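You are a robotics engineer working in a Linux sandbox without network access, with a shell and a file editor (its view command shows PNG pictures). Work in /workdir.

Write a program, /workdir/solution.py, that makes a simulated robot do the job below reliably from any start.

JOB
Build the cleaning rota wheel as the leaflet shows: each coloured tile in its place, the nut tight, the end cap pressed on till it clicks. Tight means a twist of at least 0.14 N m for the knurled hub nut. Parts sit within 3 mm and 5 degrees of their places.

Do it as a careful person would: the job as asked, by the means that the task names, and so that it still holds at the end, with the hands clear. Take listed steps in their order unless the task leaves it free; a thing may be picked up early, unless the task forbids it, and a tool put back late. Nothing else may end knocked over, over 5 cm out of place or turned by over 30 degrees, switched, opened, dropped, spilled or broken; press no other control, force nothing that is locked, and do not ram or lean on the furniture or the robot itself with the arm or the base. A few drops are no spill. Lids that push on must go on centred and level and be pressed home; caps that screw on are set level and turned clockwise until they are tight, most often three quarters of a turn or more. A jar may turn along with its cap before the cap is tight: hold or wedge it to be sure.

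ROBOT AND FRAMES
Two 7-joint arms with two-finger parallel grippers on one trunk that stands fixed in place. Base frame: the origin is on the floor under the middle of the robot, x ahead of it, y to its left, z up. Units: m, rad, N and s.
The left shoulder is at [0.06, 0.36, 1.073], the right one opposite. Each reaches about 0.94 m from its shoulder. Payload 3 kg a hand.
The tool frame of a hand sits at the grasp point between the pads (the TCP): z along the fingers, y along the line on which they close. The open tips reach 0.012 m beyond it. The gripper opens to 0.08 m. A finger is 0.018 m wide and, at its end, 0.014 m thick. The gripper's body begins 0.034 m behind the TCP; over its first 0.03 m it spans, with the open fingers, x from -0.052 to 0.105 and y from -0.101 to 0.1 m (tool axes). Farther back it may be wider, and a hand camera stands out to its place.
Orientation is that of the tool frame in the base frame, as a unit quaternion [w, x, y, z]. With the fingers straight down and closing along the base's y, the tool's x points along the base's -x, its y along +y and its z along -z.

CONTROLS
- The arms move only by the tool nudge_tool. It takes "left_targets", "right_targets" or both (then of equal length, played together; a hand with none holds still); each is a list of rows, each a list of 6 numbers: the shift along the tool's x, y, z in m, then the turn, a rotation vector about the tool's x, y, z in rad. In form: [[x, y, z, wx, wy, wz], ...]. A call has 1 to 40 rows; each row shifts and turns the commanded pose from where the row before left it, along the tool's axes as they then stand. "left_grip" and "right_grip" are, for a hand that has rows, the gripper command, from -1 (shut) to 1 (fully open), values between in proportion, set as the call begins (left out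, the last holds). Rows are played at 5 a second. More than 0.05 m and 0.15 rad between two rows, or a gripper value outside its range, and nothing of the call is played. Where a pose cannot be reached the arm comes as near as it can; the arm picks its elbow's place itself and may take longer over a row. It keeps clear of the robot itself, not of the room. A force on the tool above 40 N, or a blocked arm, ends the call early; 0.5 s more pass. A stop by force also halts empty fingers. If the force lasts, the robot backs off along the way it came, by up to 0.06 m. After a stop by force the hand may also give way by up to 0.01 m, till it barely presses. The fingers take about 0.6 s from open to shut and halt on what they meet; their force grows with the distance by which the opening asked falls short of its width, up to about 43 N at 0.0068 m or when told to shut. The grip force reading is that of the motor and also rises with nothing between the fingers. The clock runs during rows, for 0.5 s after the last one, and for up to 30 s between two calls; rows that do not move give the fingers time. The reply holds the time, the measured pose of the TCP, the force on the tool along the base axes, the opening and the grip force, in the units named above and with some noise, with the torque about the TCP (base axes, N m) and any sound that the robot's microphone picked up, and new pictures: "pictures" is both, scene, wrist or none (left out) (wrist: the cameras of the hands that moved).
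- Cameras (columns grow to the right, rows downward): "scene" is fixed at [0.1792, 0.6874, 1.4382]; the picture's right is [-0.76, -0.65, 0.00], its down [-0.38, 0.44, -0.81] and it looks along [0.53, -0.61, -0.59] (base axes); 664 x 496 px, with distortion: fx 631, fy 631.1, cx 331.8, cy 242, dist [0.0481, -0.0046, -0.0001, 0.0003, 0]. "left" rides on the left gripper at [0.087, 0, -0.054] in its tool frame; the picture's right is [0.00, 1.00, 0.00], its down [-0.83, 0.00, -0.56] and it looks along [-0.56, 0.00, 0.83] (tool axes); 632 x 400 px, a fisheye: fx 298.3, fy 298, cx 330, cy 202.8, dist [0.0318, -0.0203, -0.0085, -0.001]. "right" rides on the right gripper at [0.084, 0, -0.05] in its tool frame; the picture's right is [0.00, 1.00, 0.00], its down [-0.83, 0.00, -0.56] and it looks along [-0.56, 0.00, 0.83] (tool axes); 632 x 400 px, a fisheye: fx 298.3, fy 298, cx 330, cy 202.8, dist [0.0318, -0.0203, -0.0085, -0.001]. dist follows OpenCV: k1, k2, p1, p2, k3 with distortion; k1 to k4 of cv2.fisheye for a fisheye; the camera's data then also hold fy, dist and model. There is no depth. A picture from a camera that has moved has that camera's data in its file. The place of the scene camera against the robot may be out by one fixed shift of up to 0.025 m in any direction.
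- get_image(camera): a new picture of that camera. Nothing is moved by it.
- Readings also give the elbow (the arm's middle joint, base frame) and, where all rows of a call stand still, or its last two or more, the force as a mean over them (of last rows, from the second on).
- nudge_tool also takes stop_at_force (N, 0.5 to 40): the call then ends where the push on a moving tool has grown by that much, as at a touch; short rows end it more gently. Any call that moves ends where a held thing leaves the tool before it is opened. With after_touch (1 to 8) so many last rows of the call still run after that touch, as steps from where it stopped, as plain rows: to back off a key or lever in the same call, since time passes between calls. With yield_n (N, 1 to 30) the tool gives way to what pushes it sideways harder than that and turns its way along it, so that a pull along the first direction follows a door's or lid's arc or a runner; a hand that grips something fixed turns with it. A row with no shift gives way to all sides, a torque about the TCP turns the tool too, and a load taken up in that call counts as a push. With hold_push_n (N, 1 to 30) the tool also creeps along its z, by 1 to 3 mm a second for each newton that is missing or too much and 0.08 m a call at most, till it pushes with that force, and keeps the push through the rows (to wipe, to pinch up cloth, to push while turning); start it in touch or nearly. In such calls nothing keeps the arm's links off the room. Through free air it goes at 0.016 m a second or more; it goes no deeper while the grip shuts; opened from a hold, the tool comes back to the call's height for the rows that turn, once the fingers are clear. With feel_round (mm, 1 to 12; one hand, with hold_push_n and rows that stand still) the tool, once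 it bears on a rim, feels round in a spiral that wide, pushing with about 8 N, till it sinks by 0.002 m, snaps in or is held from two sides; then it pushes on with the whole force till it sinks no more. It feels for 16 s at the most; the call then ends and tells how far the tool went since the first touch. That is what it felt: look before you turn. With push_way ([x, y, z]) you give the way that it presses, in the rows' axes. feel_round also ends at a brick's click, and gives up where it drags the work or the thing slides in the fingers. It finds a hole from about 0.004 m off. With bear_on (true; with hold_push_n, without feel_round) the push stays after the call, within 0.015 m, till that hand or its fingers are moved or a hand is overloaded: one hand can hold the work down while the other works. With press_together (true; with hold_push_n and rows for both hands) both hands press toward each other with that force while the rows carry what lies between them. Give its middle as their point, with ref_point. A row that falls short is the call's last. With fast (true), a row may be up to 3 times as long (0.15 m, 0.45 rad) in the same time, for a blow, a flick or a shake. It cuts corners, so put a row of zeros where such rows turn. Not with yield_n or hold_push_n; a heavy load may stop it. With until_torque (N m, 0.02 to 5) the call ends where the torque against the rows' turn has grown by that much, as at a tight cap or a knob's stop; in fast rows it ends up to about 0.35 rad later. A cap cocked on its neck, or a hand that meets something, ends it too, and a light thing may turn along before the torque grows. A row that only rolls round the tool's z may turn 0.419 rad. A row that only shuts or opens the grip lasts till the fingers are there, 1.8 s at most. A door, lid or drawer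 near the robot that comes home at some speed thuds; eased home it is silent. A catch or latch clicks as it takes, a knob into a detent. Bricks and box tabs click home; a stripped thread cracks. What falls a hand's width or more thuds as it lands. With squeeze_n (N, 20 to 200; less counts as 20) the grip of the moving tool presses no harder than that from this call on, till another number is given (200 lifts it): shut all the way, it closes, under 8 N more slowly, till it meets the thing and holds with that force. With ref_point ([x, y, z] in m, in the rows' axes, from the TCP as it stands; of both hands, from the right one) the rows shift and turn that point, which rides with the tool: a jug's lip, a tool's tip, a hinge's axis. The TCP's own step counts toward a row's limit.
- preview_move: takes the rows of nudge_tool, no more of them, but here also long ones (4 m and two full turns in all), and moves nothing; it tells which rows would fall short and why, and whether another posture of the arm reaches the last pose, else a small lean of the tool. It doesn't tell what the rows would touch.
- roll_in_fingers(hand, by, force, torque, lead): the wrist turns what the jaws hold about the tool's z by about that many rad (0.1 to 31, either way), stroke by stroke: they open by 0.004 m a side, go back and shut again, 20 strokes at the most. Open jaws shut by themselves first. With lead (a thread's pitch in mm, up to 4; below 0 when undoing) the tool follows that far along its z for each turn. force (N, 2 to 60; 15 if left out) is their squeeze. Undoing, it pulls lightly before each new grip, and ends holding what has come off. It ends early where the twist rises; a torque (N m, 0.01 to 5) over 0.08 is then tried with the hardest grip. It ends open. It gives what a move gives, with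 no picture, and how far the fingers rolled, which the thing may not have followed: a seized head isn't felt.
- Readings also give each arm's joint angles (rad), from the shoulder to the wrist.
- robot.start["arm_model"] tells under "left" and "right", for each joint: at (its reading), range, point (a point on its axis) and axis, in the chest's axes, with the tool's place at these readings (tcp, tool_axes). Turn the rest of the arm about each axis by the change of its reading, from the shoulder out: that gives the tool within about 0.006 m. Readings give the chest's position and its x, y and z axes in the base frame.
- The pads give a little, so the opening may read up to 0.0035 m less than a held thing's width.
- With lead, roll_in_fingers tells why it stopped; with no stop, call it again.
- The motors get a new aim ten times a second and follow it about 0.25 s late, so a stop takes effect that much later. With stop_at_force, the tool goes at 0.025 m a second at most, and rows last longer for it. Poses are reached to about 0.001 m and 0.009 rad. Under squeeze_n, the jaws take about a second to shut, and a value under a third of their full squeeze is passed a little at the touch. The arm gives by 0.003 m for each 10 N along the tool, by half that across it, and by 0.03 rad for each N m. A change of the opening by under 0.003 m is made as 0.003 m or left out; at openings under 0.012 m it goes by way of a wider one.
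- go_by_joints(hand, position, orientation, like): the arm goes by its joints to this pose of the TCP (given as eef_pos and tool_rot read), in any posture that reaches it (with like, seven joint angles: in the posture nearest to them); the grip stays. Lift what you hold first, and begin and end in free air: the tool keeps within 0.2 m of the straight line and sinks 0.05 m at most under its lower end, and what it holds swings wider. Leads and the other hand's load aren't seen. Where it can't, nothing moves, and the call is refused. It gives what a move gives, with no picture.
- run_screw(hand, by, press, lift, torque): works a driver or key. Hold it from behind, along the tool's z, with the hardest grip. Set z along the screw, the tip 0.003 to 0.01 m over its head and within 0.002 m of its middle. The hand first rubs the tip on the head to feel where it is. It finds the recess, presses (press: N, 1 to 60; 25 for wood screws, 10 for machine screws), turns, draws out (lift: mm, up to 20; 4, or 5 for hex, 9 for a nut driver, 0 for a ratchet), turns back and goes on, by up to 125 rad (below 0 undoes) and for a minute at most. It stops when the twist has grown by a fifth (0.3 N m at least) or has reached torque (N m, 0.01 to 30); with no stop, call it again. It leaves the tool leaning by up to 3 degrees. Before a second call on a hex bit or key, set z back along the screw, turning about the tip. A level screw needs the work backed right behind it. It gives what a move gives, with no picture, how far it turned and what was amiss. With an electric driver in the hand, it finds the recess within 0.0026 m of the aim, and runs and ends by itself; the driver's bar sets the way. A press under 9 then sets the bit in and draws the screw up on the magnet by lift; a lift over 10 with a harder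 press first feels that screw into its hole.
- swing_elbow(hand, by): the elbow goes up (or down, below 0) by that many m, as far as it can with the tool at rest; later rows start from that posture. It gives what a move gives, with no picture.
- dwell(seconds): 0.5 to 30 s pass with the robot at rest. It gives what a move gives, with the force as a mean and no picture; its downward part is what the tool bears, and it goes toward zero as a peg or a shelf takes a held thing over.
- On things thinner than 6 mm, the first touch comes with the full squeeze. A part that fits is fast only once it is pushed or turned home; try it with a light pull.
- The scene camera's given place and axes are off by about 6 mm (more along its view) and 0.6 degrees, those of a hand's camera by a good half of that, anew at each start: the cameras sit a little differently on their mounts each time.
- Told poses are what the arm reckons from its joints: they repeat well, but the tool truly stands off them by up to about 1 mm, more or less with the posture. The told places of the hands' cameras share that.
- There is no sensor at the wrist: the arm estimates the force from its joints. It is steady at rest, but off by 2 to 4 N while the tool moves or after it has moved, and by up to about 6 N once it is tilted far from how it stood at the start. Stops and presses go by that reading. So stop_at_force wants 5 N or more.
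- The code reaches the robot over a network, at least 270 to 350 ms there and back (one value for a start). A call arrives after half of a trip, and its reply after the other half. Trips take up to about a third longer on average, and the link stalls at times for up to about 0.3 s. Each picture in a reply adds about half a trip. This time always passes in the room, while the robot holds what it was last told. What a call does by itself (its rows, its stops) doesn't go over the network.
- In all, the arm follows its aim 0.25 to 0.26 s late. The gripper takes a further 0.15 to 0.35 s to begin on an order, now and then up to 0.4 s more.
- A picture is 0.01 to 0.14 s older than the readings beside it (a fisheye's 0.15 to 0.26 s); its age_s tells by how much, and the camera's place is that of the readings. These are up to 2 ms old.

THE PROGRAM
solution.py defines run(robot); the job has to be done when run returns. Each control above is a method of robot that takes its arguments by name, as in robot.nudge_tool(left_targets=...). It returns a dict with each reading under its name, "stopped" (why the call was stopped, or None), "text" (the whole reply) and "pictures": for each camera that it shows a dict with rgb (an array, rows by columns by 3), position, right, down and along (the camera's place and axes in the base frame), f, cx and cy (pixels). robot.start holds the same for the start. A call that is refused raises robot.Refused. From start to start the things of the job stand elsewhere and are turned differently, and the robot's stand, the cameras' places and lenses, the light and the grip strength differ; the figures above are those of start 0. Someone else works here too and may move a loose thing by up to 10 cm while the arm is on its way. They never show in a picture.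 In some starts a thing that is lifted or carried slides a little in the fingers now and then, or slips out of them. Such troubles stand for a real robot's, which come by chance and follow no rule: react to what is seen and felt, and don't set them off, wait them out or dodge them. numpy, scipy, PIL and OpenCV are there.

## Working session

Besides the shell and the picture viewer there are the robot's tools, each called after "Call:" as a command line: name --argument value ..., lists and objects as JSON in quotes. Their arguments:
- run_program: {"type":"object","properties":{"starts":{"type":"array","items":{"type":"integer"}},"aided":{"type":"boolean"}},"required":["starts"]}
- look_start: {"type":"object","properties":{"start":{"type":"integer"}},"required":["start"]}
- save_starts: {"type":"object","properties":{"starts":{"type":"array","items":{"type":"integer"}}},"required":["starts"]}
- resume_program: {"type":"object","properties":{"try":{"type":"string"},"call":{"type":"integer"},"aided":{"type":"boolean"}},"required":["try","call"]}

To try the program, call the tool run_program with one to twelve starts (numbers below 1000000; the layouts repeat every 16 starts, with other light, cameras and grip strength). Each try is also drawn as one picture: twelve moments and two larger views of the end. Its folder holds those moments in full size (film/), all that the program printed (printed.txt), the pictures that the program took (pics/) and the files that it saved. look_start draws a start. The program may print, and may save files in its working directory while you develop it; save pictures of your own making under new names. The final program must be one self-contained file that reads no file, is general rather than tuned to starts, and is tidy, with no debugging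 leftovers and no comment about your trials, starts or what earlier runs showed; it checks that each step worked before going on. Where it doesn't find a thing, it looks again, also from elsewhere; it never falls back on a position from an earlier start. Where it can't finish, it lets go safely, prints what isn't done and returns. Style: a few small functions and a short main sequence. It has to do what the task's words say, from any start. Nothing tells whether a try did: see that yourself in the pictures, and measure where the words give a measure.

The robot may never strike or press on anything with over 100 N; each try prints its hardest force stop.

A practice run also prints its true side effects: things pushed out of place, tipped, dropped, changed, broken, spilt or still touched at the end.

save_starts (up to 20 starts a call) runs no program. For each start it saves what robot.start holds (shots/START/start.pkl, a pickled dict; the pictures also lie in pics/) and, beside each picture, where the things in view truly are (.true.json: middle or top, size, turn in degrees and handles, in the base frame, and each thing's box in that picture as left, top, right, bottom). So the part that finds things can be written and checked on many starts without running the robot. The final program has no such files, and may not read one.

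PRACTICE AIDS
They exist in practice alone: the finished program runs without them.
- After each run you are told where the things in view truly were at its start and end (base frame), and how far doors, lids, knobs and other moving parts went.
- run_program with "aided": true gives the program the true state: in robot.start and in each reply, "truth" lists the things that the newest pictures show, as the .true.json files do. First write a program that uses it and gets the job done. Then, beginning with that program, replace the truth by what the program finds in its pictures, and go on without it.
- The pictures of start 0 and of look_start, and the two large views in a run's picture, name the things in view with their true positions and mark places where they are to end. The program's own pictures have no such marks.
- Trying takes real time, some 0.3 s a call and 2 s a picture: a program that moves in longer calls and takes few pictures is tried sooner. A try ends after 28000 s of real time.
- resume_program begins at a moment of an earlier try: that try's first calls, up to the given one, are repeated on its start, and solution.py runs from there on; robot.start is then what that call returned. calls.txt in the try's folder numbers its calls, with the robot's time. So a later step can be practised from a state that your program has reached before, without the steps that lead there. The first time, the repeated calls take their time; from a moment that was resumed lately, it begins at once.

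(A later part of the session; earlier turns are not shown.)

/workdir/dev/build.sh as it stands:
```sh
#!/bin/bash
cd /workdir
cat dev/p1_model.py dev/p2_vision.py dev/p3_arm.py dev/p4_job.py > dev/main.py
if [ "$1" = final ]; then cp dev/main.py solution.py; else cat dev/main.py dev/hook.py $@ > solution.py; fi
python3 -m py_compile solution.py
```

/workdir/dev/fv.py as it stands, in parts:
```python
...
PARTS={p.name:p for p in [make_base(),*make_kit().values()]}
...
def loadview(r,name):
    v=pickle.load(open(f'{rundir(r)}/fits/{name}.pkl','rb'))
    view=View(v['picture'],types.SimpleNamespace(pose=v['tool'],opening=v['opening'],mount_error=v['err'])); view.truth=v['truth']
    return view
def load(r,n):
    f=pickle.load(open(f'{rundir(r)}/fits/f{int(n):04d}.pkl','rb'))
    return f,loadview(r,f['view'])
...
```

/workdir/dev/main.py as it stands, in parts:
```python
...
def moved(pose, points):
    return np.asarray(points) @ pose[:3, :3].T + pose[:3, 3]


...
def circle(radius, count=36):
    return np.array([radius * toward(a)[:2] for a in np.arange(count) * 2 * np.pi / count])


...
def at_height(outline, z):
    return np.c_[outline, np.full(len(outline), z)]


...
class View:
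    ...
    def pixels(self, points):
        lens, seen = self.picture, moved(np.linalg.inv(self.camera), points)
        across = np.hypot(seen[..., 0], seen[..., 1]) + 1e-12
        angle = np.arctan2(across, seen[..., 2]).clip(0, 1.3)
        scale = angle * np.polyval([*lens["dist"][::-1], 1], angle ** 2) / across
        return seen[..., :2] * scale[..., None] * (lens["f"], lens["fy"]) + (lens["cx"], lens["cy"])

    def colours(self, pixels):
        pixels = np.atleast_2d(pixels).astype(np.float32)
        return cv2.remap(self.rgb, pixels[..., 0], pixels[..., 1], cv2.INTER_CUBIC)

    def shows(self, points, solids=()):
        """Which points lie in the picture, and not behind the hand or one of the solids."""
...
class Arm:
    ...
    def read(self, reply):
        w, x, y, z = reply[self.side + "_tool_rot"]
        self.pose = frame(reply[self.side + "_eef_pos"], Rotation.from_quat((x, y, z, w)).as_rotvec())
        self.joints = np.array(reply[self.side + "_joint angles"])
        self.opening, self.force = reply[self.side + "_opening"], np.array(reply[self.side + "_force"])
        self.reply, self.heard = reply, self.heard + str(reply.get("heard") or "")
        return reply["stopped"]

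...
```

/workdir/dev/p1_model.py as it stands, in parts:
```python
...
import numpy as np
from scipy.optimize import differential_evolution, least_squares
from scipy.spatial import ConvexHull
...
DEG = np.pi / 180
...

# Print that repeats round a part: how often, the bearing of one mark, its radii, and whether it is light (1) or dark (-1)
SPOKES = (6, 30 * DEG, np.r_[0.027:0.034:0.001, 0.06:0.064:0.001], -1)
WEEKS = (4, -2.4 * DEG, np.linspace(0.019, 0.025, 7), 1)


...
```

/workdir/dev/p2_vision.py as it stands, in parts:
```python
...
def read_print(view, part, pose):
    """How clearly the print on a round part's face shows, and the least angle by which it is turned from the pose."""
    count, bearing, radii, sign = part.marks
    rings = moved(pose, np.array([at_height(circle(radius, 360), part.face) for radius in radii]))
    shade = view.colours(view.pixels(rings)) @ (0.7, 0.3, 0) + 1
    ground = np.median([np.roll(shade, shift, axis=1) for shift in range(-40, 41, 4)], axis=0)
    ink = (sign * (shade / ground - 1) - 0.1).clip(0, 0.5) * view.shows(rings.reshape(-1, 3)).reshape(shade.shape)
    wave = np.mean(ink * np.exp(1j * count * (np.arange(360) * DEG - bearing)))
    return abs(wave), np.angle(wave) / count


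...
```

```bash
cd /workdir; sed -n 330,760p dev/p4_job.py
```

```text
def clearest(bench, part, plans):
    """The cheapest of the plans once the things in their way are counted."""
    best, least, points, grips = None, np.inf, bench.obstacles(part), {}
    for plan in itertools.takewhile(lambda plan: plan.cost < least, plans):
        if plan.grasp not in grips:
            grips[plan.grasp] = plan.room_to_grip(points)
        plan.opening, cost = grips[plan.grasp]
        plan.cost += cost
        plan.cost += plan.room_to_carry(points) if plan.cost < least else 0
        if plan.cost < least:
            best, least = plan, plan.cost
    return best


def free_spots(bench, part, keep_clear=()):
    """Poses near the robot in which a part would lie clear of the other things and of the base's lane."""
    taken = np.r_[bench.obstacles(part), bench.lane(NEAR), bench.lane(bench.stand), *keep_clear][:, :2]
    places = [(x, y) for x in np.arange(0.53 + part.radius, 0.76, 0.04) for y in np.arange(-0.34, 0.48, 0.04)]
    places = [place for place in places if np.linalg.norm(taken - place, axis=1).min() > part.radius + 0.015]
    chosen = []
    for place in sorted(places, key=lambda place: np.hypot(place[0] - 0.55, place[1] - bench.base.pose[1, 3])):
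        if all(np.hypot(*np.subtract(place, other)) > 0.07 for other in chosen):
            chosen.append(place)
    headings = np.arange(0, 360, 30) * DEG if part.is_tile else [heading(part.pose)]
    return [frame((*place, TABLE), (0, 0, angle)) for place in chosen[:8] for angle in headings]


def plan_aside(bench, part, keep_clear=()):
    """A plan that lays a part out of the way. One that lies on its face is stood on its edge, whichever way round."""
    spots = free_spots(bench, part, keep_clear)
    if face_down(part):
        starts = [part.pose_about(part.middle(part.pose), 90 * DEG * toward(way * DEG)) for way in range(0, 360, 30)]
    else:
        starts, spots = [lying(part)], spots if part.is_tile else spots[:4]
    return clearest(bench, part, reachable_plans(bench, part, list(itertools.product(starts, spots, [0])), False))


def best_plan(bench, part):
    """A plan that seats the part, or else one that lays it where the arms can get it to its seat."""
    start, seat = lying(part), bench.place(part)
    direct = clearest(bench, part, reachable_plans(bench, part, [(start, seat, 0)], True))
    if direct and direct.cost < 2.5 + 4 * len(part.stopovers):
        return direct
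    spots = [spot for spot in free_spots(bench, part) if not any(near(spot, old, 0.03, 0.8) for old in part.stopovers)]
    onward = {}
    for plan in reachable_plans(bench, part, [(spot, seat, 2) for spot in spots], True):
        onward.setdefault(id(plan.start), (start, plan.start, plan.cost))
    relay = clearest(bench, part, reachable_plans(bench, part, list(onward.values())[:24 if part.is_tile else 3], False))
    return min(filter(None, (direct, relay)), key=lambda plan: plan.cost, default=None)


# ---------------------------------------------------------------- handling

def holds(arm, part):
    return abs(arm.opening - part.width + 0.0015) < 0.003


def look_closely(bench, plan):
    """Takes the open hand to above a part and looks at it. False if it lies otherwise than planned."""
    arm, part = bench.use(plan.arm), plan.part
    if not arm.travel(lifted(plan.take, 0.05), plan.joints):
        raise Trouble(f"the {arm.side} hand did not get to the {part.name}")
    arm.grip(plan.opening)
    if not is_level(part.pose):
        return True
    view = arm.look()
    pose, share = fit(view, part, part.pose, ON_TABLE, bench.covers(part))
    if share < CONFIRMED:
        raise Trouble(f"the {part.name} is not where it was")
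    part.pose = by_print(view, part, pose)
    return is_level(part.pose) and near(plan.start, part.pose, 0.007, 10 * DEG)


def pick(plan):
    """Grips the part. Returns its pose in the tool's frame."""
    arm, part = plan.arm, plan.part
    take = holding(part, lying(part), *plan.grasp[1:]) if is_level(part.pose) else plan.take
    plan.take = np.r_[take[:3], plan.take[3] + wrapped(take[3] - plan.take[3]), take[4:]]
    arm.move(tool_pose(lifted(take, 0.022)))
    if arm.move(tool_pose(take), 0.005, stop_at_force=9) and arm.pose[2, 3] > take[2] + 0.004:
        raise Trouble(f"the fingers met something beside the {part.name}")
    arm.grip(0)
    if not holds(arm, part):
        raise Trouble(f"the fingers missed the {part.name}")
    held = between(arm.pose, part.pose)
    held[1, 3] = 0
    return held


def measure_held(view, part, held):
    """The pose of a held part in the tool's frame, as a picture shows it: it may have slid or turned."""
    if not holds(view.arm, part):
        raise Trouble(f"the {part.name} slipped out of the fingers")
    for scale in 1, 2.5:
        pose, share = fit(view, part, view.tool @ held, np.multiply(IN_HAND, scale), about=view.tool, search=0.004 * scale)
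        if share > CONFIRMED and near(view.tool @ held, pose, 0.008, 8 * DEG):
            return between(view.tool, by_print(view, part, pose))
    raise Trouble(f"the {part.name} slid in the fingers")


def line_up(bench, plan, held):
    """The tool's pose that seats the held part, by a fresh picture of part and base, and the part's place in it."""
    arm, part = plan.arm, plan.part
    view = arm.look()
    held = measure_held(view, part, held)
    if not measure_base(bench, view, placed(view.tool @ held, part.solids)):
        raise Trouble("the base is not where it was")
    seat = bench.place(part)
    turn = heading(seat if part.is_tile or part.marks else view.tool @ held)
    return frame(seat[:3, 3], (0, 0, turn)) @ np.linalg.inv(held), held[:3, 3]


def insert(bench, plan, held):
    """Lowers a tile into its pocket or a ring onto the post; where it catches, tries again a little to one side."""
    arm, part = plan.arm, plan.part
    entry = (RIB if part.is_tile else POST) - part.seat[2, 3]
    for attempt in range(9):
        goal, middle = line_up(bench, plan, held)
        goal = frame(0.0006 * np.sqrt(attempt) * toward(2.4 * attempt)) @ goal
        if not arm.settle(raised(goal, entry + 0.003), middle):
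            arm.move(raised(goal, entry - 0.006), 0.002, stop_at_force=6)
            if arm.pose[2, 3] > goal[2, 3] + entry - 0.0035 and not part.is_tile and attempt % 2:
                arm.feel_down()
            if arm.pose[2, 3] < goal[2, 3] + entry - 0.0035:
                return goal
        arm.move(raised(arm.pose, 0.012 + 0.013 * part.is_tile))
    raise Trouble(f"the {part.name} did not go into its place")


def lower_ring(bench, plan, goal):
    """Guides a ring down the post, past its shoulder, as far as the hand has room."""
    arm, points = plan.arm, bench.obstacles(plan.part, post=False)
    solids = hand_solids(plan.part.width + 0.009)
    for height in np.arange(0.0005, arm.pose[2, 3] - goal[2, 3], 0.001):
        if distance(solids, moved(np.linalg.inv(raised(goal, height)), points)).min() > 0.001:
            arm.move(raised(goal, height), 0.004, stop_at_force=8)
            for _ in range(2):
                if arm.pose[2, 3] > goal[2, 3] + height + 0.005 and holds(arm, plan.part):
                    arm.feel_down()
            return


def let_go(arm, part):
    arm.grip(max(part.width + 0.009, arm.opening))
    arm.move(raised(arm.pose, 0.045))


def put_back(plan):
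    """Returns what the hand still holds to where it was taken, by the way it came."""
    arm, way = plan.arm, filled_in(plan.route())
    if holds(arm, plan.part):
        reached = np.linalg.norm(way[:, :3] - arm.pose[:3, 3], axis=1).argmin()
        if reached > 1:
            arm.follow(way[reached:0:-1])
        arm.move(tool_pose(plan.take), 0.004, stop_at_force=6)
    let_go(arm, plan.part)


def check_put(bench, plan):
    """Looks how a part lies that has been let go."""
    view, part = plan.arm.look(), plan.part
    if plan.seating:
        part.pose = bench.place(part)
        measure_base(bench, view)
    expected = bench.place(part) if plan.seating else plan.goal
    part.pose, share = fit(view, part, expected, ANYHOW if plan.seating else ON_TABLE, bench.covers(part))
    if share < CONFIRMED:
        raise Trouble(f"the {part.name} is not where it was put")
    if not plan.seating:
        part.stopovers.append(part.pose)
    if not is_level(plan.start):
        examine(bench, part)


def carry(bench, plan):
    """Carries out a plan. Afterwards the part's pose is known again."""
    arm, part, bench.handled = plan.arm, plan.part, plan.part
    if not look_closely(bench, plan):
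        return
    try:
        held = pick(plan)
        if arm.follow(plan.route()):
            raise Trouble(f"the {part.name} " + ("met something" if holds(arm, part) else "slipped out") + " on its way")
        if plan.seating:
            goal = insert(bench, plan, held)
            if not part.is_tile:
                lower_ring(bench, plan, goal)
        elif holds(arm, part):
            arm.move(tool_pose(plan.put), 0.005, stop_at_force=7)
    except Trouble:
        put_back(plan)
        raise
    let_go(arm, part)
    check_put(bench, plan)


def in_place(bench, part):
    if part.pose is None:
        return False
    off = between(bench.place(part), part.pose)
    if part.is_tile:
        proud = moved(off, at_height(part.outline, 0))[:, 2].max()
        return np.linalg.norm(off[:2, 3]) < 0.0023 and abs(heading(off)) < 3.5 * DEG and proud < 0.0042
    depth = max(0.004, 9e-5 / part.radius)   # a picture tells a ring's height by its size, so coarsely for a small one
    return np.linalg.norm(off[:2, 3]) < 0.0025 and abs(off[2, 3]) < depth and tilt(off) < 5 * DEG


def approach(bench, options):
    """Takes a hand to above the start of the easiest of the options (arm, route). Returns that option."""
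    rated = []
    for arm in bench.arms:
        routes = [route for owner, route in options if owner is arm]
        joints, strains = arm.chain.rate([[lifted(route[0], 0.09), *route] for route in routes])
        rated += [(strain + 3 * route[0][4] + arm.parked, arm, route, posture)
                  for route, posture, strain in zip(routes, joints, strains) if np.isfinite(strain)]
    for _, arm, route, posture in sorted(rated, key=lambda option: option[0])[:3]:
        if bench.use(arm).travel(lifted(route[0], 0.03), posture):
            return arm, route
    raise Trouble("no hand can get there")


def over_post(bench, height, leans=(0,)):
    """Takes a hand to above the post and measures the base anew. Returns the arm and its waypoint at that height."""
    post = bench.base.pose[:3, 3]
    arm, (end,) = approach(bench, [(arm, [np.r_[post[:2], TABLE + height, arm.bearing(post) + aim * DEG, lean * DEG, 0]])
                                   for arm in bench.arms for lean in leans
                                   for aim in ((-15, 15) if lean else (135, 180, 225))])
    arm.grip(0.046)
    if not measure_base(bench, arm.look()):
        raise Trouble("the base is not where it was")
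    return arm, np.r_[bench.base.pose[:2, 3], end[2:]]


def slide_base(bench, goal):
    """Slides the base over the table by the top of its post, keeping it to its first heading."""
    arm, grasp = over_post(bench, POST + 0.004, (0, 35))
    turn = np.clip(bench.facing - heading(bench.base.pose), -12 * DEG, 12 * DEG)
    if not arm.move(tool_pose(grasp), 0.005, stop_at_force=9):
        arm.grip(0)
        if arm.opening > 0.004:
            arm.move(tool_pose(np.r_[goal, grasp[2:] + (0, turn, 0, 0)]), 0.005, stop_at_force=25)
            bench.base.pose[:2, 3] = arm.pose[:2, 3]
    arm.grip(0.03)
    arm.move(raised(arm.pose, 0.03))
    if not find_base(bench, arm.look()):
        raise Trouble("the base did not slide as it should")


def in_lane(bench, goal):
    """The loose parts that the base would run into on its way to a goal."""
    lane = bench.lane(goal)
    return [part for part in bench.loose() if part.pose is not None
            and distance(placed(part.pose, [prism(part.outline, -0.02, part.height)]), lane).min() < 0.005]


def way_out(bench, part):
    """The shift that gives a part most room without driving it against anything; none if it has most where it is."""
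    points, corners = bench.obstacles(part), moved(part.pose, part.corners)
    points, footprint = points[points[:, 2] > corners[:, 2].min() + 0.003], [prism(corners[:, :2], 0, 2)]
    present = distance(footprint, points).min()
    options = [(min(present, 0.035) + 0.001, np.zeros(3))]
    for way in map(toward, np.arange(0, 360, 15) * DEG):
        for length in np.arange(0.01, 0.13, 0.01):
            room, (x, y, _) = distance(footprint, points - length * way).min(), corners.mean(0) + length * way
            if room < min(present, 0.004) - 0.001 or x < TABLE_X[0] + part.radius + 0.02 or not -0.38 < y < 0.5:
                break
            options.append((min(room, 0.035) - 0.05 * length - 0.2 * length * way[0] * (x > 0.7), length * way))
    return max(options, key=lambda option: option[0])[1]


def touches(arm, part):
    """Waypoints at which the fingertips touch a part's top: in the middle, or as near the arm as will not tip it."""
    middle, bearing = part.middle(part.pose), arm.bearing(part.pose[:3, 3])
    back = max(np.ptp(part.outline[:, 0]) / 2 - 0.7 * part.face - 0.003, 0)
    spots = [(middle, part.height, aim * DEG, lean) for aim in range(0, 360, 30) for lean in (0, 20, 35, 55)]
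    spots += [(middle - (back + 0.003) * toward(bearing), part.face, bearing + aim * DEG, 46) for aim in (-15, 0, 15)]
    return [lifted(np.r_[spot, aim, lean * DEG, 0], top - part.height / 2 + 0.014) for spot, top, aim, lean in spots]


def drag(bench, part, shift):
    """Drags a part with the shut fingertips pressed on its top."""
    points = bench.obstacles(part)
    options = [(arm, [touch, touch + np.r_[shift, 0, 0, 0]]) for arm in bench.arms for touch in touches(arm, part)]
    arm, (touch, _) = approach(bench, [(arm, route) for arm, route in options if clearance(
        hand_solids(0), filled_in([lifted(route[0], 0.04), *route]), points) > 0.001])
    arm.grip(0)
    if arm.move(tool_pose(lifted(touch, -0.012)), 0.003, stop_at_force=6):
        arm.move(frame(shift) @ arm.pose, 0.003, hold_push_n=6, push_way=(-arm.pose[2, :3]).tolist())
    arm.move(raised(arm.pose, 0.03))


def make_way(bench, part):
    """Lays the nearest neighbour of a part aside."""
    around = [other for other in bench.loose() if other is not part and other.pose is not None]
    gaps = [distance(placed(other.pose, other.solids), moved(part.pose, part.points)).min() for other in around]
    for gap, other in sorted(zip(gaps, around), key=lambda pair: pair[0]):
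        plan = gap < 0.05 and plan_aside(bench, other, [moved(part.pose, part.points * 2)])
        if plan:
            return carry(bench, plan)
    raise Trouble(f"no hand can get at the {part.name}")


def set_aside(bench, part):
    """Lays a part flat on a free spot, or does what lets a hand get at it."""
    plan, bench.handled = plan_aside(bench, part), part
    if plan:
        return carry(bench, plan)
    rides, shift = part.pose[2, 3] > TABLE + PLATE - 0.002, way_out(bench, part)
    if rides and not bench.stands_at(NEAR) and set(in_lane(bench, NEAR)) <= {part}:
        slide_base(bench, NEAR)
    elif shift.any():
        drag(bench, part, shift)
    else:
        return make_way(bench, part)
    survey(bench, part)


# ---------------------------------------------------------------- the job

def persist(bench, step, *arguments):
    """Repeats a step until it reports success; after trouble, everything is looked at anew."""
    troubles = 0
    for _ in range(25):
        try:
            if step(bench, *arguments):
                return
        except Trouble as trouble:
            troubles += 1
            if troubles > 7:
                raise
            print(f"{trouble}; looking again")
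            survey(bench, bench.handled)
    raise Trouble("the work makes no headway")


def move_base(bench, goal):
    """One move toward having the base's post at a goal; True when it is there."""
    if not bench.stands_at(goal):
        blocking = in_lane(bench, goal)
        if blocking:
            set_aside(bench, blocking[0])
        else:
            slide_base(bench, goal)
    return bench.stands_at(goal)


def mount(bench, part):
    """One move toward having the part in its place; True when it is there."""
    if part.pose is None:
        raise Trouble(f"the {part.name} is not to be seen")
    if not in_place(bench, part):
        plan = best_plan(bench, part) if is_level(part.pose) else None
        if plan and (plan.cost < 6 or bench.stands_at(NEAR)):
            carry(bench, plan)
        elif bench.stands_at(NEAR) or not is_level(part.pose) or part.pose[2, 3] > TABLE + 0.005:
            set_aside(bench, part)
        else:
            move_base(bench, NEAR)
    part.done = in_place(bench, part)
    return part.done


def tighten(bench):
    """Runs the nut down the thread; True when the twist has twice reached the torque with the nut on the collar."""
    nut = bench.kit["nut"]
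    arm, grasp = over_post(bench, nut.seat[2, 3] + 0.0145)
    if arm.move(tool_pose(grasp), 0.005, stop_at_force=9):
        raise Trouble("the fingers met something beside the nut")
    arm.settle(tool_pose(grasp), np.zeros(3))
    stalls = 0
    while stalls < 2 and (stalls or arm.pose[2, 3] > TABLE + NUT_TIGHT + 0.011):
        stopped = arm.call("roll_in_fingers", hand=arm.side, by=15, force=15, lead=PITCH, torque=TORQUE)
        if stopped and "torque" not in stopped:
            break
        stalls = stalls + 1 if stopped else 0
    let_go(arm, nut)
    view = arm.look()
    find_base(bench, view)
    pose, share = fit(view, nut, bench.base.pose @ frame((0, 0, NUT_TIGHT + 0.002)), ON_POST)
    height = between(bench.base.pose, pose)[2, 3] if share > CONFIRMED else NUT_LOOSE
    nut.seat = frame((0, 0, np.clip(height, NUT_TIGHT, NUT_LOOSE)))
    bench.tight = stalls == 2 and height < NUT_TIGHT + 0.003
    return bench.tight


def press_cap(bench):
    """Sets the cap on and presses it with the shut fingertips; True when its click has been heard."""
    cap = bench.kit["cap"]
    if not cap.done and not mount(bench, cap):
        return False
    arm, touch = over_post(bench, cap.seat[2, 3] + cap.height + 0.0135)
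    arm.grip(0)
    arm.settle(tool_pose(lifted(touch, 0.012)), np.zeros(3))
    for force in 15, 28:
        arm.move(tool_pose(lifted(touch, -0.025)), 0.003, stop_at_force=force)
        bench.clicked = any(word in each.heard for each in bench.arms for word in ("snap", "click"))
        arm.move(tool_pose(lifted(touch, 0.012)), 0.005)
        if bench.clicked:
            return True
    let_go(arm, cap)
    cap.done = fit(arm.look(), cap, bench.place(cap), ON_POST)[1] > CONFIRMED
    raise Trouble("the cap did not click")


def assemble(bench):
    for arm in bench.arms[::-1]:
        calibrate(bench, arm)
    survey(bench)
    bench.stand, bench.facing = bench.base.pose[:2, 3].copy(), heading(bench.base.pose)
    for part in list(bench.kit.values())[:-1]:
        persist(bench, mount, part)
    persist(bench, tighten)
    persist(bench, move_base, np.minimum(bench.stand, (FARTHEST, 1)))
    for arm in bench.arms:
        arm.heard = ""
    persist(bench, press_cap)


def run(robot):
    bench = Bench(robot)
    try:
        assemble(bench)
    except Trouble as trouble:
        undone = [f"{part.name} not in place" for part in bench.loose()]
        undone += ["nut not tight"] * (not bench.tight) + ["cap not clicked on"] * (not bench.clicked)
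        print(f"Stopped because {trouble}. Not done: {', '.join(undone)}.")
    for arm in bench.arms:
        arm.park()
```

```bash
cd /workdir; cat dev/t_disc2.py; echo ------; cat dev/t_spoke.py; echo -----; cat dev/hook.py
```

```text
import sys; args=sys.argv[1:]; sys.argv=sys.argv[:1]; __name__='x'
exec(open('/workdir/dev/fv.py').read())
for name,key,mod in ('week disc','week',90),('room number wheel','room',60):
  part=PARTS[name]; print(name)
  for d in args:
    st=int(d.split('start')[-1]); r=d.split('/')[-1][:3]+':'+str(st)
    T={}
    for fn in glob.glob(f'/workdir/shots/{st%16}/pics/*.true.json'):
        for t in json.load(open(fn))['things']: T[t['name']]=t
    t=[v for k,v in T.items() if key in k][0]
    fs=[pickle.load(open(fn,'rb')) for fn in sorted(glob.glob(d+'/fits/f*.pkl'))]
    held=[i for i,f in enumerate(fs) if f['name']==name and f['about'] is not None]
    pick=max(i for i,f in enumerate(fs[:held[0]]) if f['name']==name)
    f=fs[pick]; p=by_print(loadview(r,f['view']),part,f['pose'])
    e=(heading(p)/DEG-t['yaw']-90+mod/2)%mod-mod/2
    row=f"{st} pick err {e:5.1f} (moved {np.linalg.norm(p[:2,3]-t['centre'][:2])*1e3:.0f})"
    for i in held[-2:]:
        f=fs[i]; a,ang=read_print(loadview(r,f['view']),part,f['pose']); ch=twist(between(f['start'],f['pose']))
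        row+=f" | hand {ang/DEG:5.1f}({a:.2f}) sh {f['share']:.2f} slid {np.linalg.norm(ch[:3])*1e3:.1f}"
    put=[f for f in fs[held[-1]:] if f['name']==name and f['about'] is None][0]
    b=[f for f in fs[held[-1]:] if f['name']=='base' and f['view']==put['view']][0]
    a,ang=read_print(loadview(r,put['view']),part,put['pose'])
    row+=f" | put {(ang+heading(put['pose'])-heading(b['pose']))/DEG:5.1f}({a:.2f})"
    print(row)
------
import sys; args=sys.argv[1:]; sys.argv=sys.argv[:1]; __name__='x'
exec(open('/workdir/dev/fv.py').read())
part=PARTS['room number wheel']; ims=[]
for r in args:
    fs=[pickle.load(open(fn,'rb')) for fn in sorted(glob.glob(rundir(r)+'/fits/f*.pkl'))]
    f=[f for f in fs if f['name']==part.name and f['about'] is not None][-1]; view=loadview(r,f['view'])
    im=view.rgb.clip(0,255).astype(np.uint8).copy()
    for rad in (0.027,0.034,0.06,0.064):
        P=moved(f['pose'],at_height(circle(rad,120),part.face))
        for p in view.pixels(P[view.shows(P)]): cv2.circle(im,(int(p[0]),int(p[1])),1,(255,0,255),-1)
    for a in range(30,390,60):
        p=view.pixels(moved(f['pose'],np.array([0.066*toward(a*DEG)+(0,0,part.face)])))[0]; cv2.circle(im,(int(p[0]),int(p[1])),3,(0,255,0),-1)
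    ims.append(im)
cv2.imwrite('/tmp/v.png',np.vstack([np.hstack(ims[:2]),np.hstack(ims[2:])])[...,::-1])
-----


# ================= development hooks
import pickle, time, os, sys, traceback
np.set_printoptions(precision=2, suppress=True, linewidth=200)
_NAME = {"room": "room number wheel", "week": "week disc", "brass": "brass collar", "knurled": "hub nut", "end": "end cap", "rota": "base", "spacer": "spacer bush"}
_log = open("log.txt", "w", buffering=1)
_N = dict(calls=0, fit=0, bench=None, quiet=0)
_print = print
def log(*a): _print(f"[{_N['calls']}]", *a, file=_log)
def print(*a, **k): log("PRINT", *a); _print(*a, **k)
def _fmt(T):
    t = twist(T); return f"{t[:3]*1e3} r{t[3:]/DEG}"
class _Spy:
    def __init__(s, r): s._r = r; s.start = r.start; s.Refused = r.Refused
    def __getattr__(s, n):
        f = getattr(s._r, n)
        def g(**k):
            try: r = f(**k)
            except s.Refused as e:
                log("REFUSED", n, e); raise
            _N['calls'] += 1
            side = k.get('hand') or ('left' if 'left_targets' in k else 'right')
            if 'truth' in r: _N['truth'] = r['truth']
            extra = [l for l in r['text'].split('\n') if not l.startswith(('left_', 'right_', 'chest', 't:', 'left joints', 'right joints', 'stops so far', 'hardest'))]
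            opts = {a: (round(b, 3) if isinstance(b, float) else b) for a, b in k.items() if not a.endswith('targets') and a not in ('like', 'orientation', 'position', 'hand', 'pictures')}
            if side + '_eef_pos' in r and not ('pictures' in k and not extra):
                log('  .', n[:5], side[0], len(k.get(side + '_targets', [])), opts or '', f"t={r['t']}", r[side + '_eef_pos'], 'F', r[side + '_force'], 'op', r[side + '_opening'], ('q', r[side+'_joint angles']) if n.startswith('go') else '', ' | '.join(extra))
            return r
        return g
_fit = fit
def fit(view, part, start, spread, solids=(), about=None, search=0.006):
    pose, share = _fit(view, part, start, spread, solids, about, search)
    _N['fit'] += 1
    log(f"  fit#{_N['fit']} {part.name} share={share:.2f} at {pose[:3,3]*1e3} h={heading(pose)/DEG:.1f} tilt={tilt(pose)/DEG:.1f} change {_fmt(between(start, pose))}" + (f" held {between(view.tool,pose)[:3,3]*1e3}" if about is not None else ""))
    os.makedirs("fits", exist_ok=True)
    if not hasattr(view, 'saved'):
        view.saved = f"v{_N['calls']:04d}"
        pickle.dump(dict(picture=view.picture, tool=view.tool, opening=view.arm.opening, err=view.arm.mount_error, truth=_N.get('truth')), open(f"fits/{view.saved}.pkl", "wb"))
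    pickle.dump(dict(view=view.saved, name=part.name, start=start, spread=spread, solids=list(solids), about=about, search=search, pose=pose, share=share), open(f"fits/f{_N['fit']:04d}.pkl", "wb"))
    return pose, share
def _wrap(name, after=None):
    f = globals()[name]
    def g(*a, **k):
        t = time.process_time(); log(">", name, *[x.name for x in a if isinstance(x, Part)], *[x.side for x in a if isinstance(x, Arm)])
        r = f(*a, **k)
        if after: log("<", name, after(r, *a), f"cpu {time.process_time()-t:.1f}")
        return r
    globals()[name] = g
def _state(bench):
    return dict(err=[a.mount_error for a in bench.arms], parked=[a.parked for a in bench.arms], base=bench.base.pose, stand=bench.stand, leaflet=bench.leaflet.pose, kit={k: (p.pose, p.done) for k, p in bench.kit.items()}, nut=bench.kit['nut'].seat)
def _restore(bench, s):
    for a, e, p in zip(bench.arms, s['err'], s['parked']): a.mount_error, a.parked = e, p
    bench.base.pose, bench.leaflet.pose, bench.stand = s['base'], s['leaflet'], s['stand']
    for k, (p, d) in s['kit'].items(): bench.kit[k].pose, bench.kit[k].done = p, d
def _ck(r, bench, *a):
    pickle.dump(_state(bench), open(f"state{_N['calls']}.pkl", "wb")); return f"checkpoint {_N['calls']}"
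_wrap('calibrate', lambda r, b, arm: _fmt(arm.mount_error) + ' base ' + _fmt(b.base.pose))
_wrap('survey', lambda r, b, *a: str({k: None if p.pose is None else (p.pose[:2, 3] * 1e3).round().tolist() for k, p in b.kit.items()}) + ' leaflet ' + ('None' if b.leaflet.pose is None else _fmt(b.leaflet.pose)) + _ck(r, b))
for _n in 'best_plan', 'plan_aside': _wrap(_n, lambda p, *a: None if p is None else f"{p.arm.side} take {p.take[:3]} aim {p.take[3]/DEG:.0f}->{p.put[3]/DEG:.0f} lean {p.take[4]/DEG:.0f}->{p.put[4]/DEG:.0f} roll {p.take[5]/DEG:.0f} back {p.grasp[3]:.3f} open {p.opening:.3f} lift {p.lift} seating {p.seating} goal {p.goal[:2,3]} cost {p.cost:.1f} q {p.joints}")
_wrap('mount', _ck)
_wrap('way_out', lambda r, *a: str(r * 1e3))
for _n in 'tighten', 'press_cap', 'drag', 'make_way', 'put_back', 'insert': _wrap(_n, lambda r, *a: str(r if isinstance(r, bool) else type(r)))
_wrap('slide_base', _ck)
def _truth(part):
    w = {"hub nut": "nut"}.get(part.name, part.name.split()[0])
    return [(t['centre'], t['tilt'], t['yaw']) for t in _N.get('truth') or [] if w in t['name']]
def _pp(part, p): return 'None' if p is None else f"middle {part.middle(p)*1e3} tilt {tilt(p)/DEG:.0f} toward {np.arctan2(p[1,2],p[0,2])/DEG:.0f} h {heading(p)/DEG:.0f} TRUE {_truth(part)}"
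def _dump(kind, views, part, solids, rough=None, state=None):
    pickle.dump(dict(views=[dict(picture=v.picture, tool=v.tool, opening=0.05, err=v.arm.mount_error) for v in views], name=part.name, solids=solids, rough=rough, state=state, truth=_N.get('truth')), open(f"{kind}{_N['calls']:04d}.pkl", "wb"))
_wrap('rough_pose', lambda r, b, views, part: (_dump('rough', views, part, b.covers(part), state=_state(b)), _pp(part, r))[1])
_wrap('free_pose', lambda r, views, part, rough, solids: (_dump('free', views, part, solids, rough), _pp(part, r[0]) + f" match {r[1]:.2f} views {len(views)}")[1])
_wrap('examine', lambda r, b, part: _pp(part, part.pose))
_in_place = in_place
def in_place(b, part):
    if part.pose is None: return False
    r = _in_place(b, part); off = between(b.place(part), part.pose)
    if np.linalg.norm(off[:2, 3]) < 0.03: log('in_place', part.name, r, _fmt(off))
    return r
_run = run
def run(robot):
    try: _run(_Spy(robot))
    except Exception:
        log(traceback.format_exc()); _print(traceback.format_exc()[-600:])
    log('END cpu', time.process_time())
```

```bash
cd /workdir; cat dev/fv.py; cat > dev/t_fold.py <<'EOF'
import sys; args=sys.argv[1:]; sys.argv=sys.argv[:1]; __name__='x'
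exec(open('/workdir/dev/fv.py').read())
def ink_of(view, part, pose, win, step):
    count, bearing, radii, sign = part.marks
    rings = moved(pose, np.array([at_height(circle(radius, 360), part.face) for radius in radii]))
    shade = view.colours(view.pixels(rings)) @ (0.7, 0.3, 0) + 1
    ground = np.median([np.roll(shade, shift, axis=1) for shift in range(-win, win+1, step)], axis=0)
    shown=view.shows(rings.reshape(-1, 3)).reshape(shade.shape)
    return (sign * (shade / ground - 1) - 0.1).clip(0, 0.5) * shown, shade, shown
out=[]
part=PARTS['room number wheel']
for d in args:
    st=int(d.split('start')[-1]); r=d.split('/')[-1][:3]+':'+str(st)
    fs=[pickle.load(open(fn,'rb')) for fn in sorted(glob.glob(d+'/fits/f*.pkl'))]
    held=[i for i,f in enumerate(fs) if f['name']==part.name and f['about'] is not None]
    if not held: continue
    f=fs[held[-1]]; v=loadview(r,f['view'])
    ink,shade,shown=ink_of(v,part,f['pose'],40,4)
    im=np.vstack([np.repeat(shade*shown,4,0),np.repeat(ink*500,4,0),np.full((3,360),255)]).clip(0,255).astype(np.uint8)
    im=cv2.resize(im,None,fx=2,fy=1,interpolation=cv2.INTER_NEAREST); cv2.putText(im,str(st),(2,14),0,0.5,255,1)
    out.append(im)
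h=(len(out)+1)//2
while len(out)<2*h: out.append(out[-1]*0)
cv2.imwrite('/tmp/v.png',np.hstack([np.vstack(out[:h]),np.vstack(out[h:])]))
EOF
python3 dev/t_fold.py runs/029_start{47,48,49,50,51,52,54,55,56,57,58} runs/027_start34
```

```text
"""python3 dev/fv.py run fitno [fitno...] : refit with current code and draw"""
import sys,pickle,json,time,types,glob
exec(open('/workdir/dev/main.py').read())
np.set_printoptions(precision=2,suppress=True,linewidth=200)
PARTS={p.name:p for p in [make_base(),*make_kit().values()]}
def rundir(r): return glob.glob(f"/workdir/runs/{int(str(r).split(chr(58))[0]):03d}_start"+(str(r).split(chr(58))[1] if chr(58) in str(r) else "*"))[0]
def loadview(r,name):
    v=pickle.load(open(f'{rundir(r)}/fits/{name}.pkl','rb'))
    view=View(v['picture'],types.SimpleNamespace(pose=v['tool'],opening=v['opening'],mount_error=v['err'])); view.truth=v['truth']
    return view
def load(r,n):
    f=pickle.load(open(f'{rundir(r)}/fits/f{int(n):04d}.pkl','rb'))
    return f,loadview(r,f['view'])
def draw(view,part,poses,solids=(),S=2):
    im=cv2.resize(view.rgb.clip(0,255).astype(np.uint8),None,fx=S,fy=S,interpolation=cv2.INTER_CUBIC)
    for pose,c in zip(poses,[(0,255,255),(255,0,255),(0,255,0)]):
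        P=moved(pose,part.edges[:,:3]); ok=view.shows(P,solids)
        for p in view.pixels(P[ok]): cv2.circle(im,(int(round((p[0]+.5)*S-.5)),int(round((p[1]+.5)*S-.5))),1,c,-1)
    return im
if __name__=='__main__':
    ims=[]
    for n in sys.argv[2:]:
        f,view=load(sys.argv[1],n); part=PARTS[f['name']]
        pose,share=fit(view,part,f['start'],f['spread'],f['solids'],f['about'],f['search'])
        print(n,f['name'],'was %.2f now %.2f'%(f['share'],share),pose[:3,3]*1e3,'tilt %.1f'%(tilt(pose)/DEG))
        ims.append(draw(view,part,[f['start'],pose],f['solids'],2 if len(sys.argv)<5 else 1))
    if len(ims)>2:
        ims+= [ims[0]*0]*(len(ims)%2); ims=[np.hstack(ims[i:i+2]) for i in range(0,len(ims),2)]
    cv2.imwrite('/tmp/v.png',np.vstack(ims)[...,::-1])
```

View /tmp/v.png

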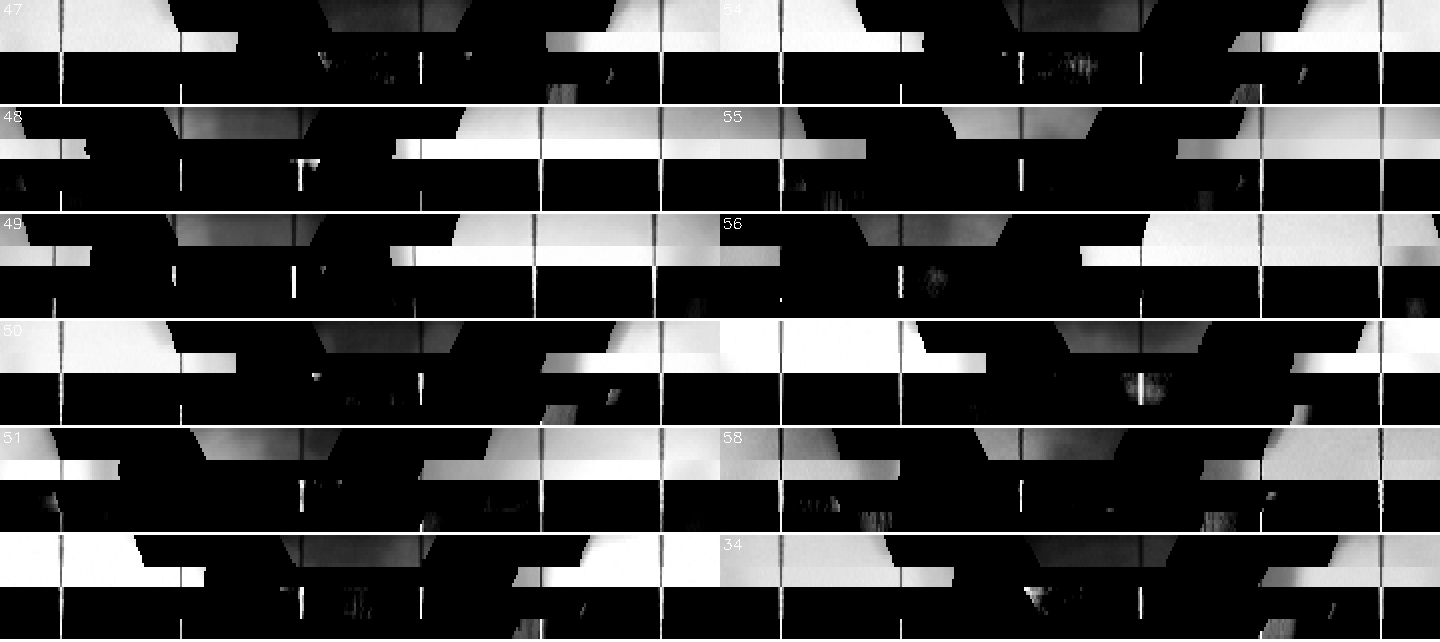

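```bash
cd /workdir; cp -r dev/p?_*.py dev/old/ 2>/dev/null; mkdir -p dev/old/w8a; cp dev/p?_*.py dev/old/w8a/
python3 - <<'EOF'
import re
p='dev/p1_model.py'; s=open(p).read()
s=s.replace('''# Print that repeats round a part: how often, the bearing of one mark, its radii, and whether it is light (1) or dark (-1)
SPOKES = (6, 30 * DEG, np.r_[0.027:0.034:0.001, 0.06:0.064:0.001], -1)
WEEKS = (4, -2.4 * DEG, np.linspace(0.019, 0.025, 7), 1)
''','''# Print that repeats round a part: how often, the bearing of one mark, the most degrees that it spans, its radii,
# and whether it is light (1) or dark (-1)
SPOKES = (6, 30 * DEG, 5, np.r_[0.027:0.034:0.001, 0.06:0.064:0.001], -1)
WEEKS = (4, -2.4 * DEG, 40, np.linspace(0.019, 0.025, 7), 1)
''')
s=s.replace("from scipy.optimize import","from scipy.ndimage import median_filter\nfrom scipy.optimize import")
open(p,'w').write(s)
p='dev/p2_vision.py'; s=open(p).read()
s=s.replace("count, bearing, radii, sign = part.marks","count, bearing, width, radii, sign = part.marks")
s=s.replace("ground = np.median([np.roll(shade, shift, axis=1) for shift in range(-40, 41, 4)], axis=0)",'ground = median_filter(shade, (1, 2 * width + 1), mode="wrap")')
open(p,'w').write(s)
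EOF
dev/build.sh; python3 dev/t_disc2.py runs/027_* runs/028_* runs/029_start{47,48,49,50,51,52,54,55,56,57,58}
```

```text
week disc
23 pick err   0.2 (moved 1) | hand   0.5(0.07) sh 0.98 slid 2.4 | put  -0.9(0.08)
24 pick err  -0.1 (moved 1) | hand   0.7(0.07) sh 0.93 slid 0.6 | put   0.2(0.09)
25 pick err  -0.1 (moved 1) | hand   0.7(0.07) sh 0.95 slid 0.8 | put  -0.3(0.09)
26 pick err  -0.0 (moved 0) | hand   0.7(0.06) sh 1.00 slid 0.8 | put   1.6(0.08)
27 pick err   0.0 (moved 2) | hand   0.3(0.08) sh 0.95 slid 0.3 | put  -0.5(0.10)
28 pick err  -0.0 (moved 0) | hand   0.2(0.07) sh 0.95 slid 0.6 | hand   0.2(0.07) sh 0.98 slid 0.6 | put  -0.4(0.08)
29 pick err   0.3 (moved 1) | hand   0.2(0.06) sh 1.00 slid 0.9 | put  -0.4(0.07)
30 pick err   0.5 (moved 0) | hand   1.4(0.07) sh 0.98 slid 0.7 | put  -0.5(0.09)
31 pick err   0.1 (moved 1) | hand   0.9(0.08) sh 0.98 slid 0.9 | put   0.4(0.08)
32 pick err  -0.7 (moved 1) | hand   0.8(0.07) sh 0.98 slid 0.4 | put  -0.3(0.09)
33 pick err  -0.2 (moved 1) | hand   0.3(0.06) sh 0.98 slid 1.0 | put   0.2(0.07)
34 pick err   0.5 (moved 2) | hand   0.3(0.07) sh 0.95 slid 0.6 | put   0.1(0.09)
35 pick err   0.0 (moved 0) | hand   1.2(0.07) sh 0.95 slid 0.8 | put  -0.5(0.09)
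36 pick err   0.5 (moved 0) | hand   1.3(0.08) sh 0.95 slid 0.3 | put  -0.7(0.10)
37 pick err   0.1 (moved 0) | hand   0.8(0.08) sh 0.93 slid 0.5 | hand   0.9(0.08) sh 1.00 slid 0.4 | put  -0.5(0.09)
38 pick err  -0.0 (moved 2) | hand  -0.1(0.06) sh 0.95 slid 0.8 | put  -1.0(0.07)
39 pick err   0.0 (moved 1) | hand   1.6(0.08) sh 0.98 slid 0.5 | put   0.2(0.09)
40 pick err  -0.2 (moved 1) | hand  -3.2(0.07) sh 0.84 slid 5.6 | put  -3.7(0.09)
41 pick err  -0.4 (moved 1) | hand   0.8(0.07) sh 0.98 slid 0.6 | put  -1.1(0.09)
42 pick err   0.2 (moved 1) | hand  -0.0(0.07) sh 1.00 slid 0.4 | hand  -0.0(0.07) sh 0.93 slid 0.7 | put   0.0(0.08)
43 pick err   0.5 (moved 1) | hand  -0.3(0.07) sh 0.90 slid 0.6 | put  -0.1(0.09)
44 pick err  -0.3 (moved 1) | hand  -0.1(0.07) sh 1.00 slid 0.8 | put   1.1(0.08)
45 pick err   0.1 (moved 1) | hand   5.0(0.07) sh 0.88 slid 1.1 | put   3.6(0.08)
46 pick err   0.6 (moved 1) | hand   0.7(0.06) sh 0.95 slid 0.4 | put  -0.4(0.08)
47 pick err   0.3 (moved 1) | hand   0.9(0.07) sh 0.95 slid 1.3 | put  -1.2(0.07)
48 pick err  -0.7 (moved 1) | hand   0.8(0.07) sh 0.95 slid 0.7 | put  -1.1(0.10)
49 pick err  -0.5 (moved 1) | hand   0.3(0.07) sh 1.00 slid 0.5 | put  -0.2(0.08)
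50 pick err   0.5 (moved 1) | hand   0.6(0.07) sh 0.93 slid 0.3 | put  -2.3(0.09)
51 pick err  -0.1 (moved 0) | hand   1.4(0.06) sh 1.00 slid 0.5 | put  -2.0(0.08)
52 pick err   0.3 (moved 2) | hand  -1.0(0.06) sh 0.95 slid 2.6 | put  -2.0(0.09)
54 pick err   0.1 (moved 1) | hand  -0.1(0.07) sh 0.98 slid 0.7 | put  -0.6(0.09)
55 pick err   0.1 (moved 1) | hand   1.2(0.07) sh 0.98 slid 0.8 | put  -1.7(0.08)
56 pick err  -3.1 (moved 2) | hand   0.3(0.07) sh 0.98 slid 0.2 | put  -0.1(0.09)
57 pick err  -0.4 (moved 1) | hand   0.3(0.07) sh 0.93 slid 0.6 | put  -0.7(0.09)
58 pick err   0.4 (moved 1) | hand   0.4(0.08) sh 0.93 slid 0.9 | put  -0.1(0.10)
room number wheel
23 pick err  -0.1 (moved 2) | hand  -0.4(0.01) sh 0.99 slid 0.4 | put  -0.8(0.01)
24 pick err  -0.4 (moved 1) | hand   0.4(0.01) sh 0.95 slid 0.6 | put   0.4(0.01)
25 pick err  -0.4 (moved 2) | hand   0.2(0.01) sh 1.00 slid 0.5 | put   0.2(0.01)
26 pick err   0.0 (moved 2) | hand   0.0(0.01) sh 0.99 slid 0.5 | put   0.2(0.01)
27 pick err  -0.3 (moved 1) | hand   0.4(0.01) sh 0.98 slid 1.4 | put   0.6(0.01)
28 pick err   0.3 (moved 1) | hand  -0.2(0.01) sh 0.95 slid 0.8 | put   0.3(0.01)
29 pick err   0.0 (moved 2) | hand   0.2(0.01) sh 1.00 slid 0.4 | put  -0.1(0.01)
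30 pick err  -0.1 (moved 2) | hand   0.1(0.01) sh 0.95 slid 1.6 | hand   0.1(0.01) sh 0.96 slid 2.0 | put   0.1(0.01)
31 pick err   0.2 (moved 0) | hand  -0.1(0.01) sh 0.99 slid 0.9 | put  -0.1(0.01)
32 pick err  -1.4 (moved 41) | hand  -0.1(0.01) sh 0.98 slid 1.1 | put   0.2(0.01)
33 pick err   0.3 (moved 2) | hand   0.1(0.01) sh 0.94 slid 0.1 | put  -0.3(0.01)
34 pick err  -0.4 (moved 1) | hand   0.2(0.01) sh 0.97 slid 1.3 | put   0.1(0.01)
35 pick err   0.0 (moved 1) | hand  -0.1(0.01) sh 0.94 slid 0.6 | hand  -0.6(0.01) sh 0.94 slid 0.5 | put  -0.8(0.01)
36 pick err  -0.0 (moved 2) | hand   0.2(0.01) sh 0.91 slid 0.6 | put   0.3(0.01)
37 pick err   0.3 (moved 1) | hand  -0.7(0.01) sh 0.97 slid 0.7 | put  -0.9(0.01)
38 pick err  -0.4 (moved 0) | hand   0.1(0.01) sh 0.99 slid 0.8 | put   0.2(0.01)
39 pick err   0.0 (moved 1) | hand  -0.0(0.01) sh 0.94 slid 1.2 | put  -0.3(0.01)
40 pick err  -0.4 (moved 2) | hand  -0.2(0.01) sh 0.96 slid 1.0 | hand  -0.1(0.01) sh 0.99 slid 0.5 | put   0.3(0.01)
41 pick err  -0.4 (moved 0) | hand   0.1(0.01) sh 0.99 slid 1.5 | put   0.1(0.01)
42 pick err   0.1 (moved 1) | hand   0.3(0.01) sh 0.99 slid 1.6 | put   0.2(0.01)
43 pick err  -0.1 (moved 1) | hand   0.6(0.01) sh 0.97 slid 0.8 | put   0.7(0.01)
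44 pick err   0.3 (moved 1) | hand   0.1(0.01) sh 0.93 slid 0.6 | put   0.2(0.01)
45 pick err   0.1 (moved 1) | hand  -0.1(0.01) sh 0.96 slid 0.3 | put  -0.2(0.01)
46 pick err   0.0 (moved 0) | hand   0.4(0.01) sh 0.89 slid 0.6 | put   1.6(0.01)
47 pick err   0.1 (moved 2) | hand   0.1(0.01) sh 0.99 slid 1.0 | put  -3.4(0.01)
48 pick err   0.2 (moved 1) | hand  -0.0(0.01) sh 0.93 slid 0.7 | hand  -0.1(0.01) sh 0.94 slid 0.8 | put  -0.8(0.01)
49 pick err   0.4 (moved 1) | hand  -3.3(0.01) sh 0.92 slid 5.2 | put  -0.3(0.01)
50 pick err  -0.3 (moved 0) | hand   0.1(0.01) sh 0.96 slid 0.3 | hand   0.1(0.01) sh 1.00 slid 0.3 | put  -2.4(0.01)
51 pick err   3.1 (moved 18) | hand   0.3(0.01) sh 0.98 slid 1.4 | put  -0.1(0.01)
52 pick err   0.1 (moved 3) | hand   0.2(0.01) sh 0.95 slid 0.8 | put   1.3(0.01)
54 pick err  -0.2 (moved 1) | hand   0.0(0.01) sh 0.96 slid 0.7 | put   0.9(0.01)
55 pick err   0.1 (moved 2) | hand   0.3(0.01) sh 0.96 slid 0.2 | put  -0.1(0.01)
56 pick err  -0.4 (moved 1) | hand  -0.1(0.01) sh 0.96 slid 6.5 | put  -2.2(0.01)
57 pick err  -0.5 (moved 1) | hand  -0.0(0.01) sh 1.00 slid 1.5 | put  -1.8(0.01)
58 pick err   0.1 (moved 1) | hand  -0.0(0.01) sh 0.99 slid 0.6 | put   4.5(0.01)
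```

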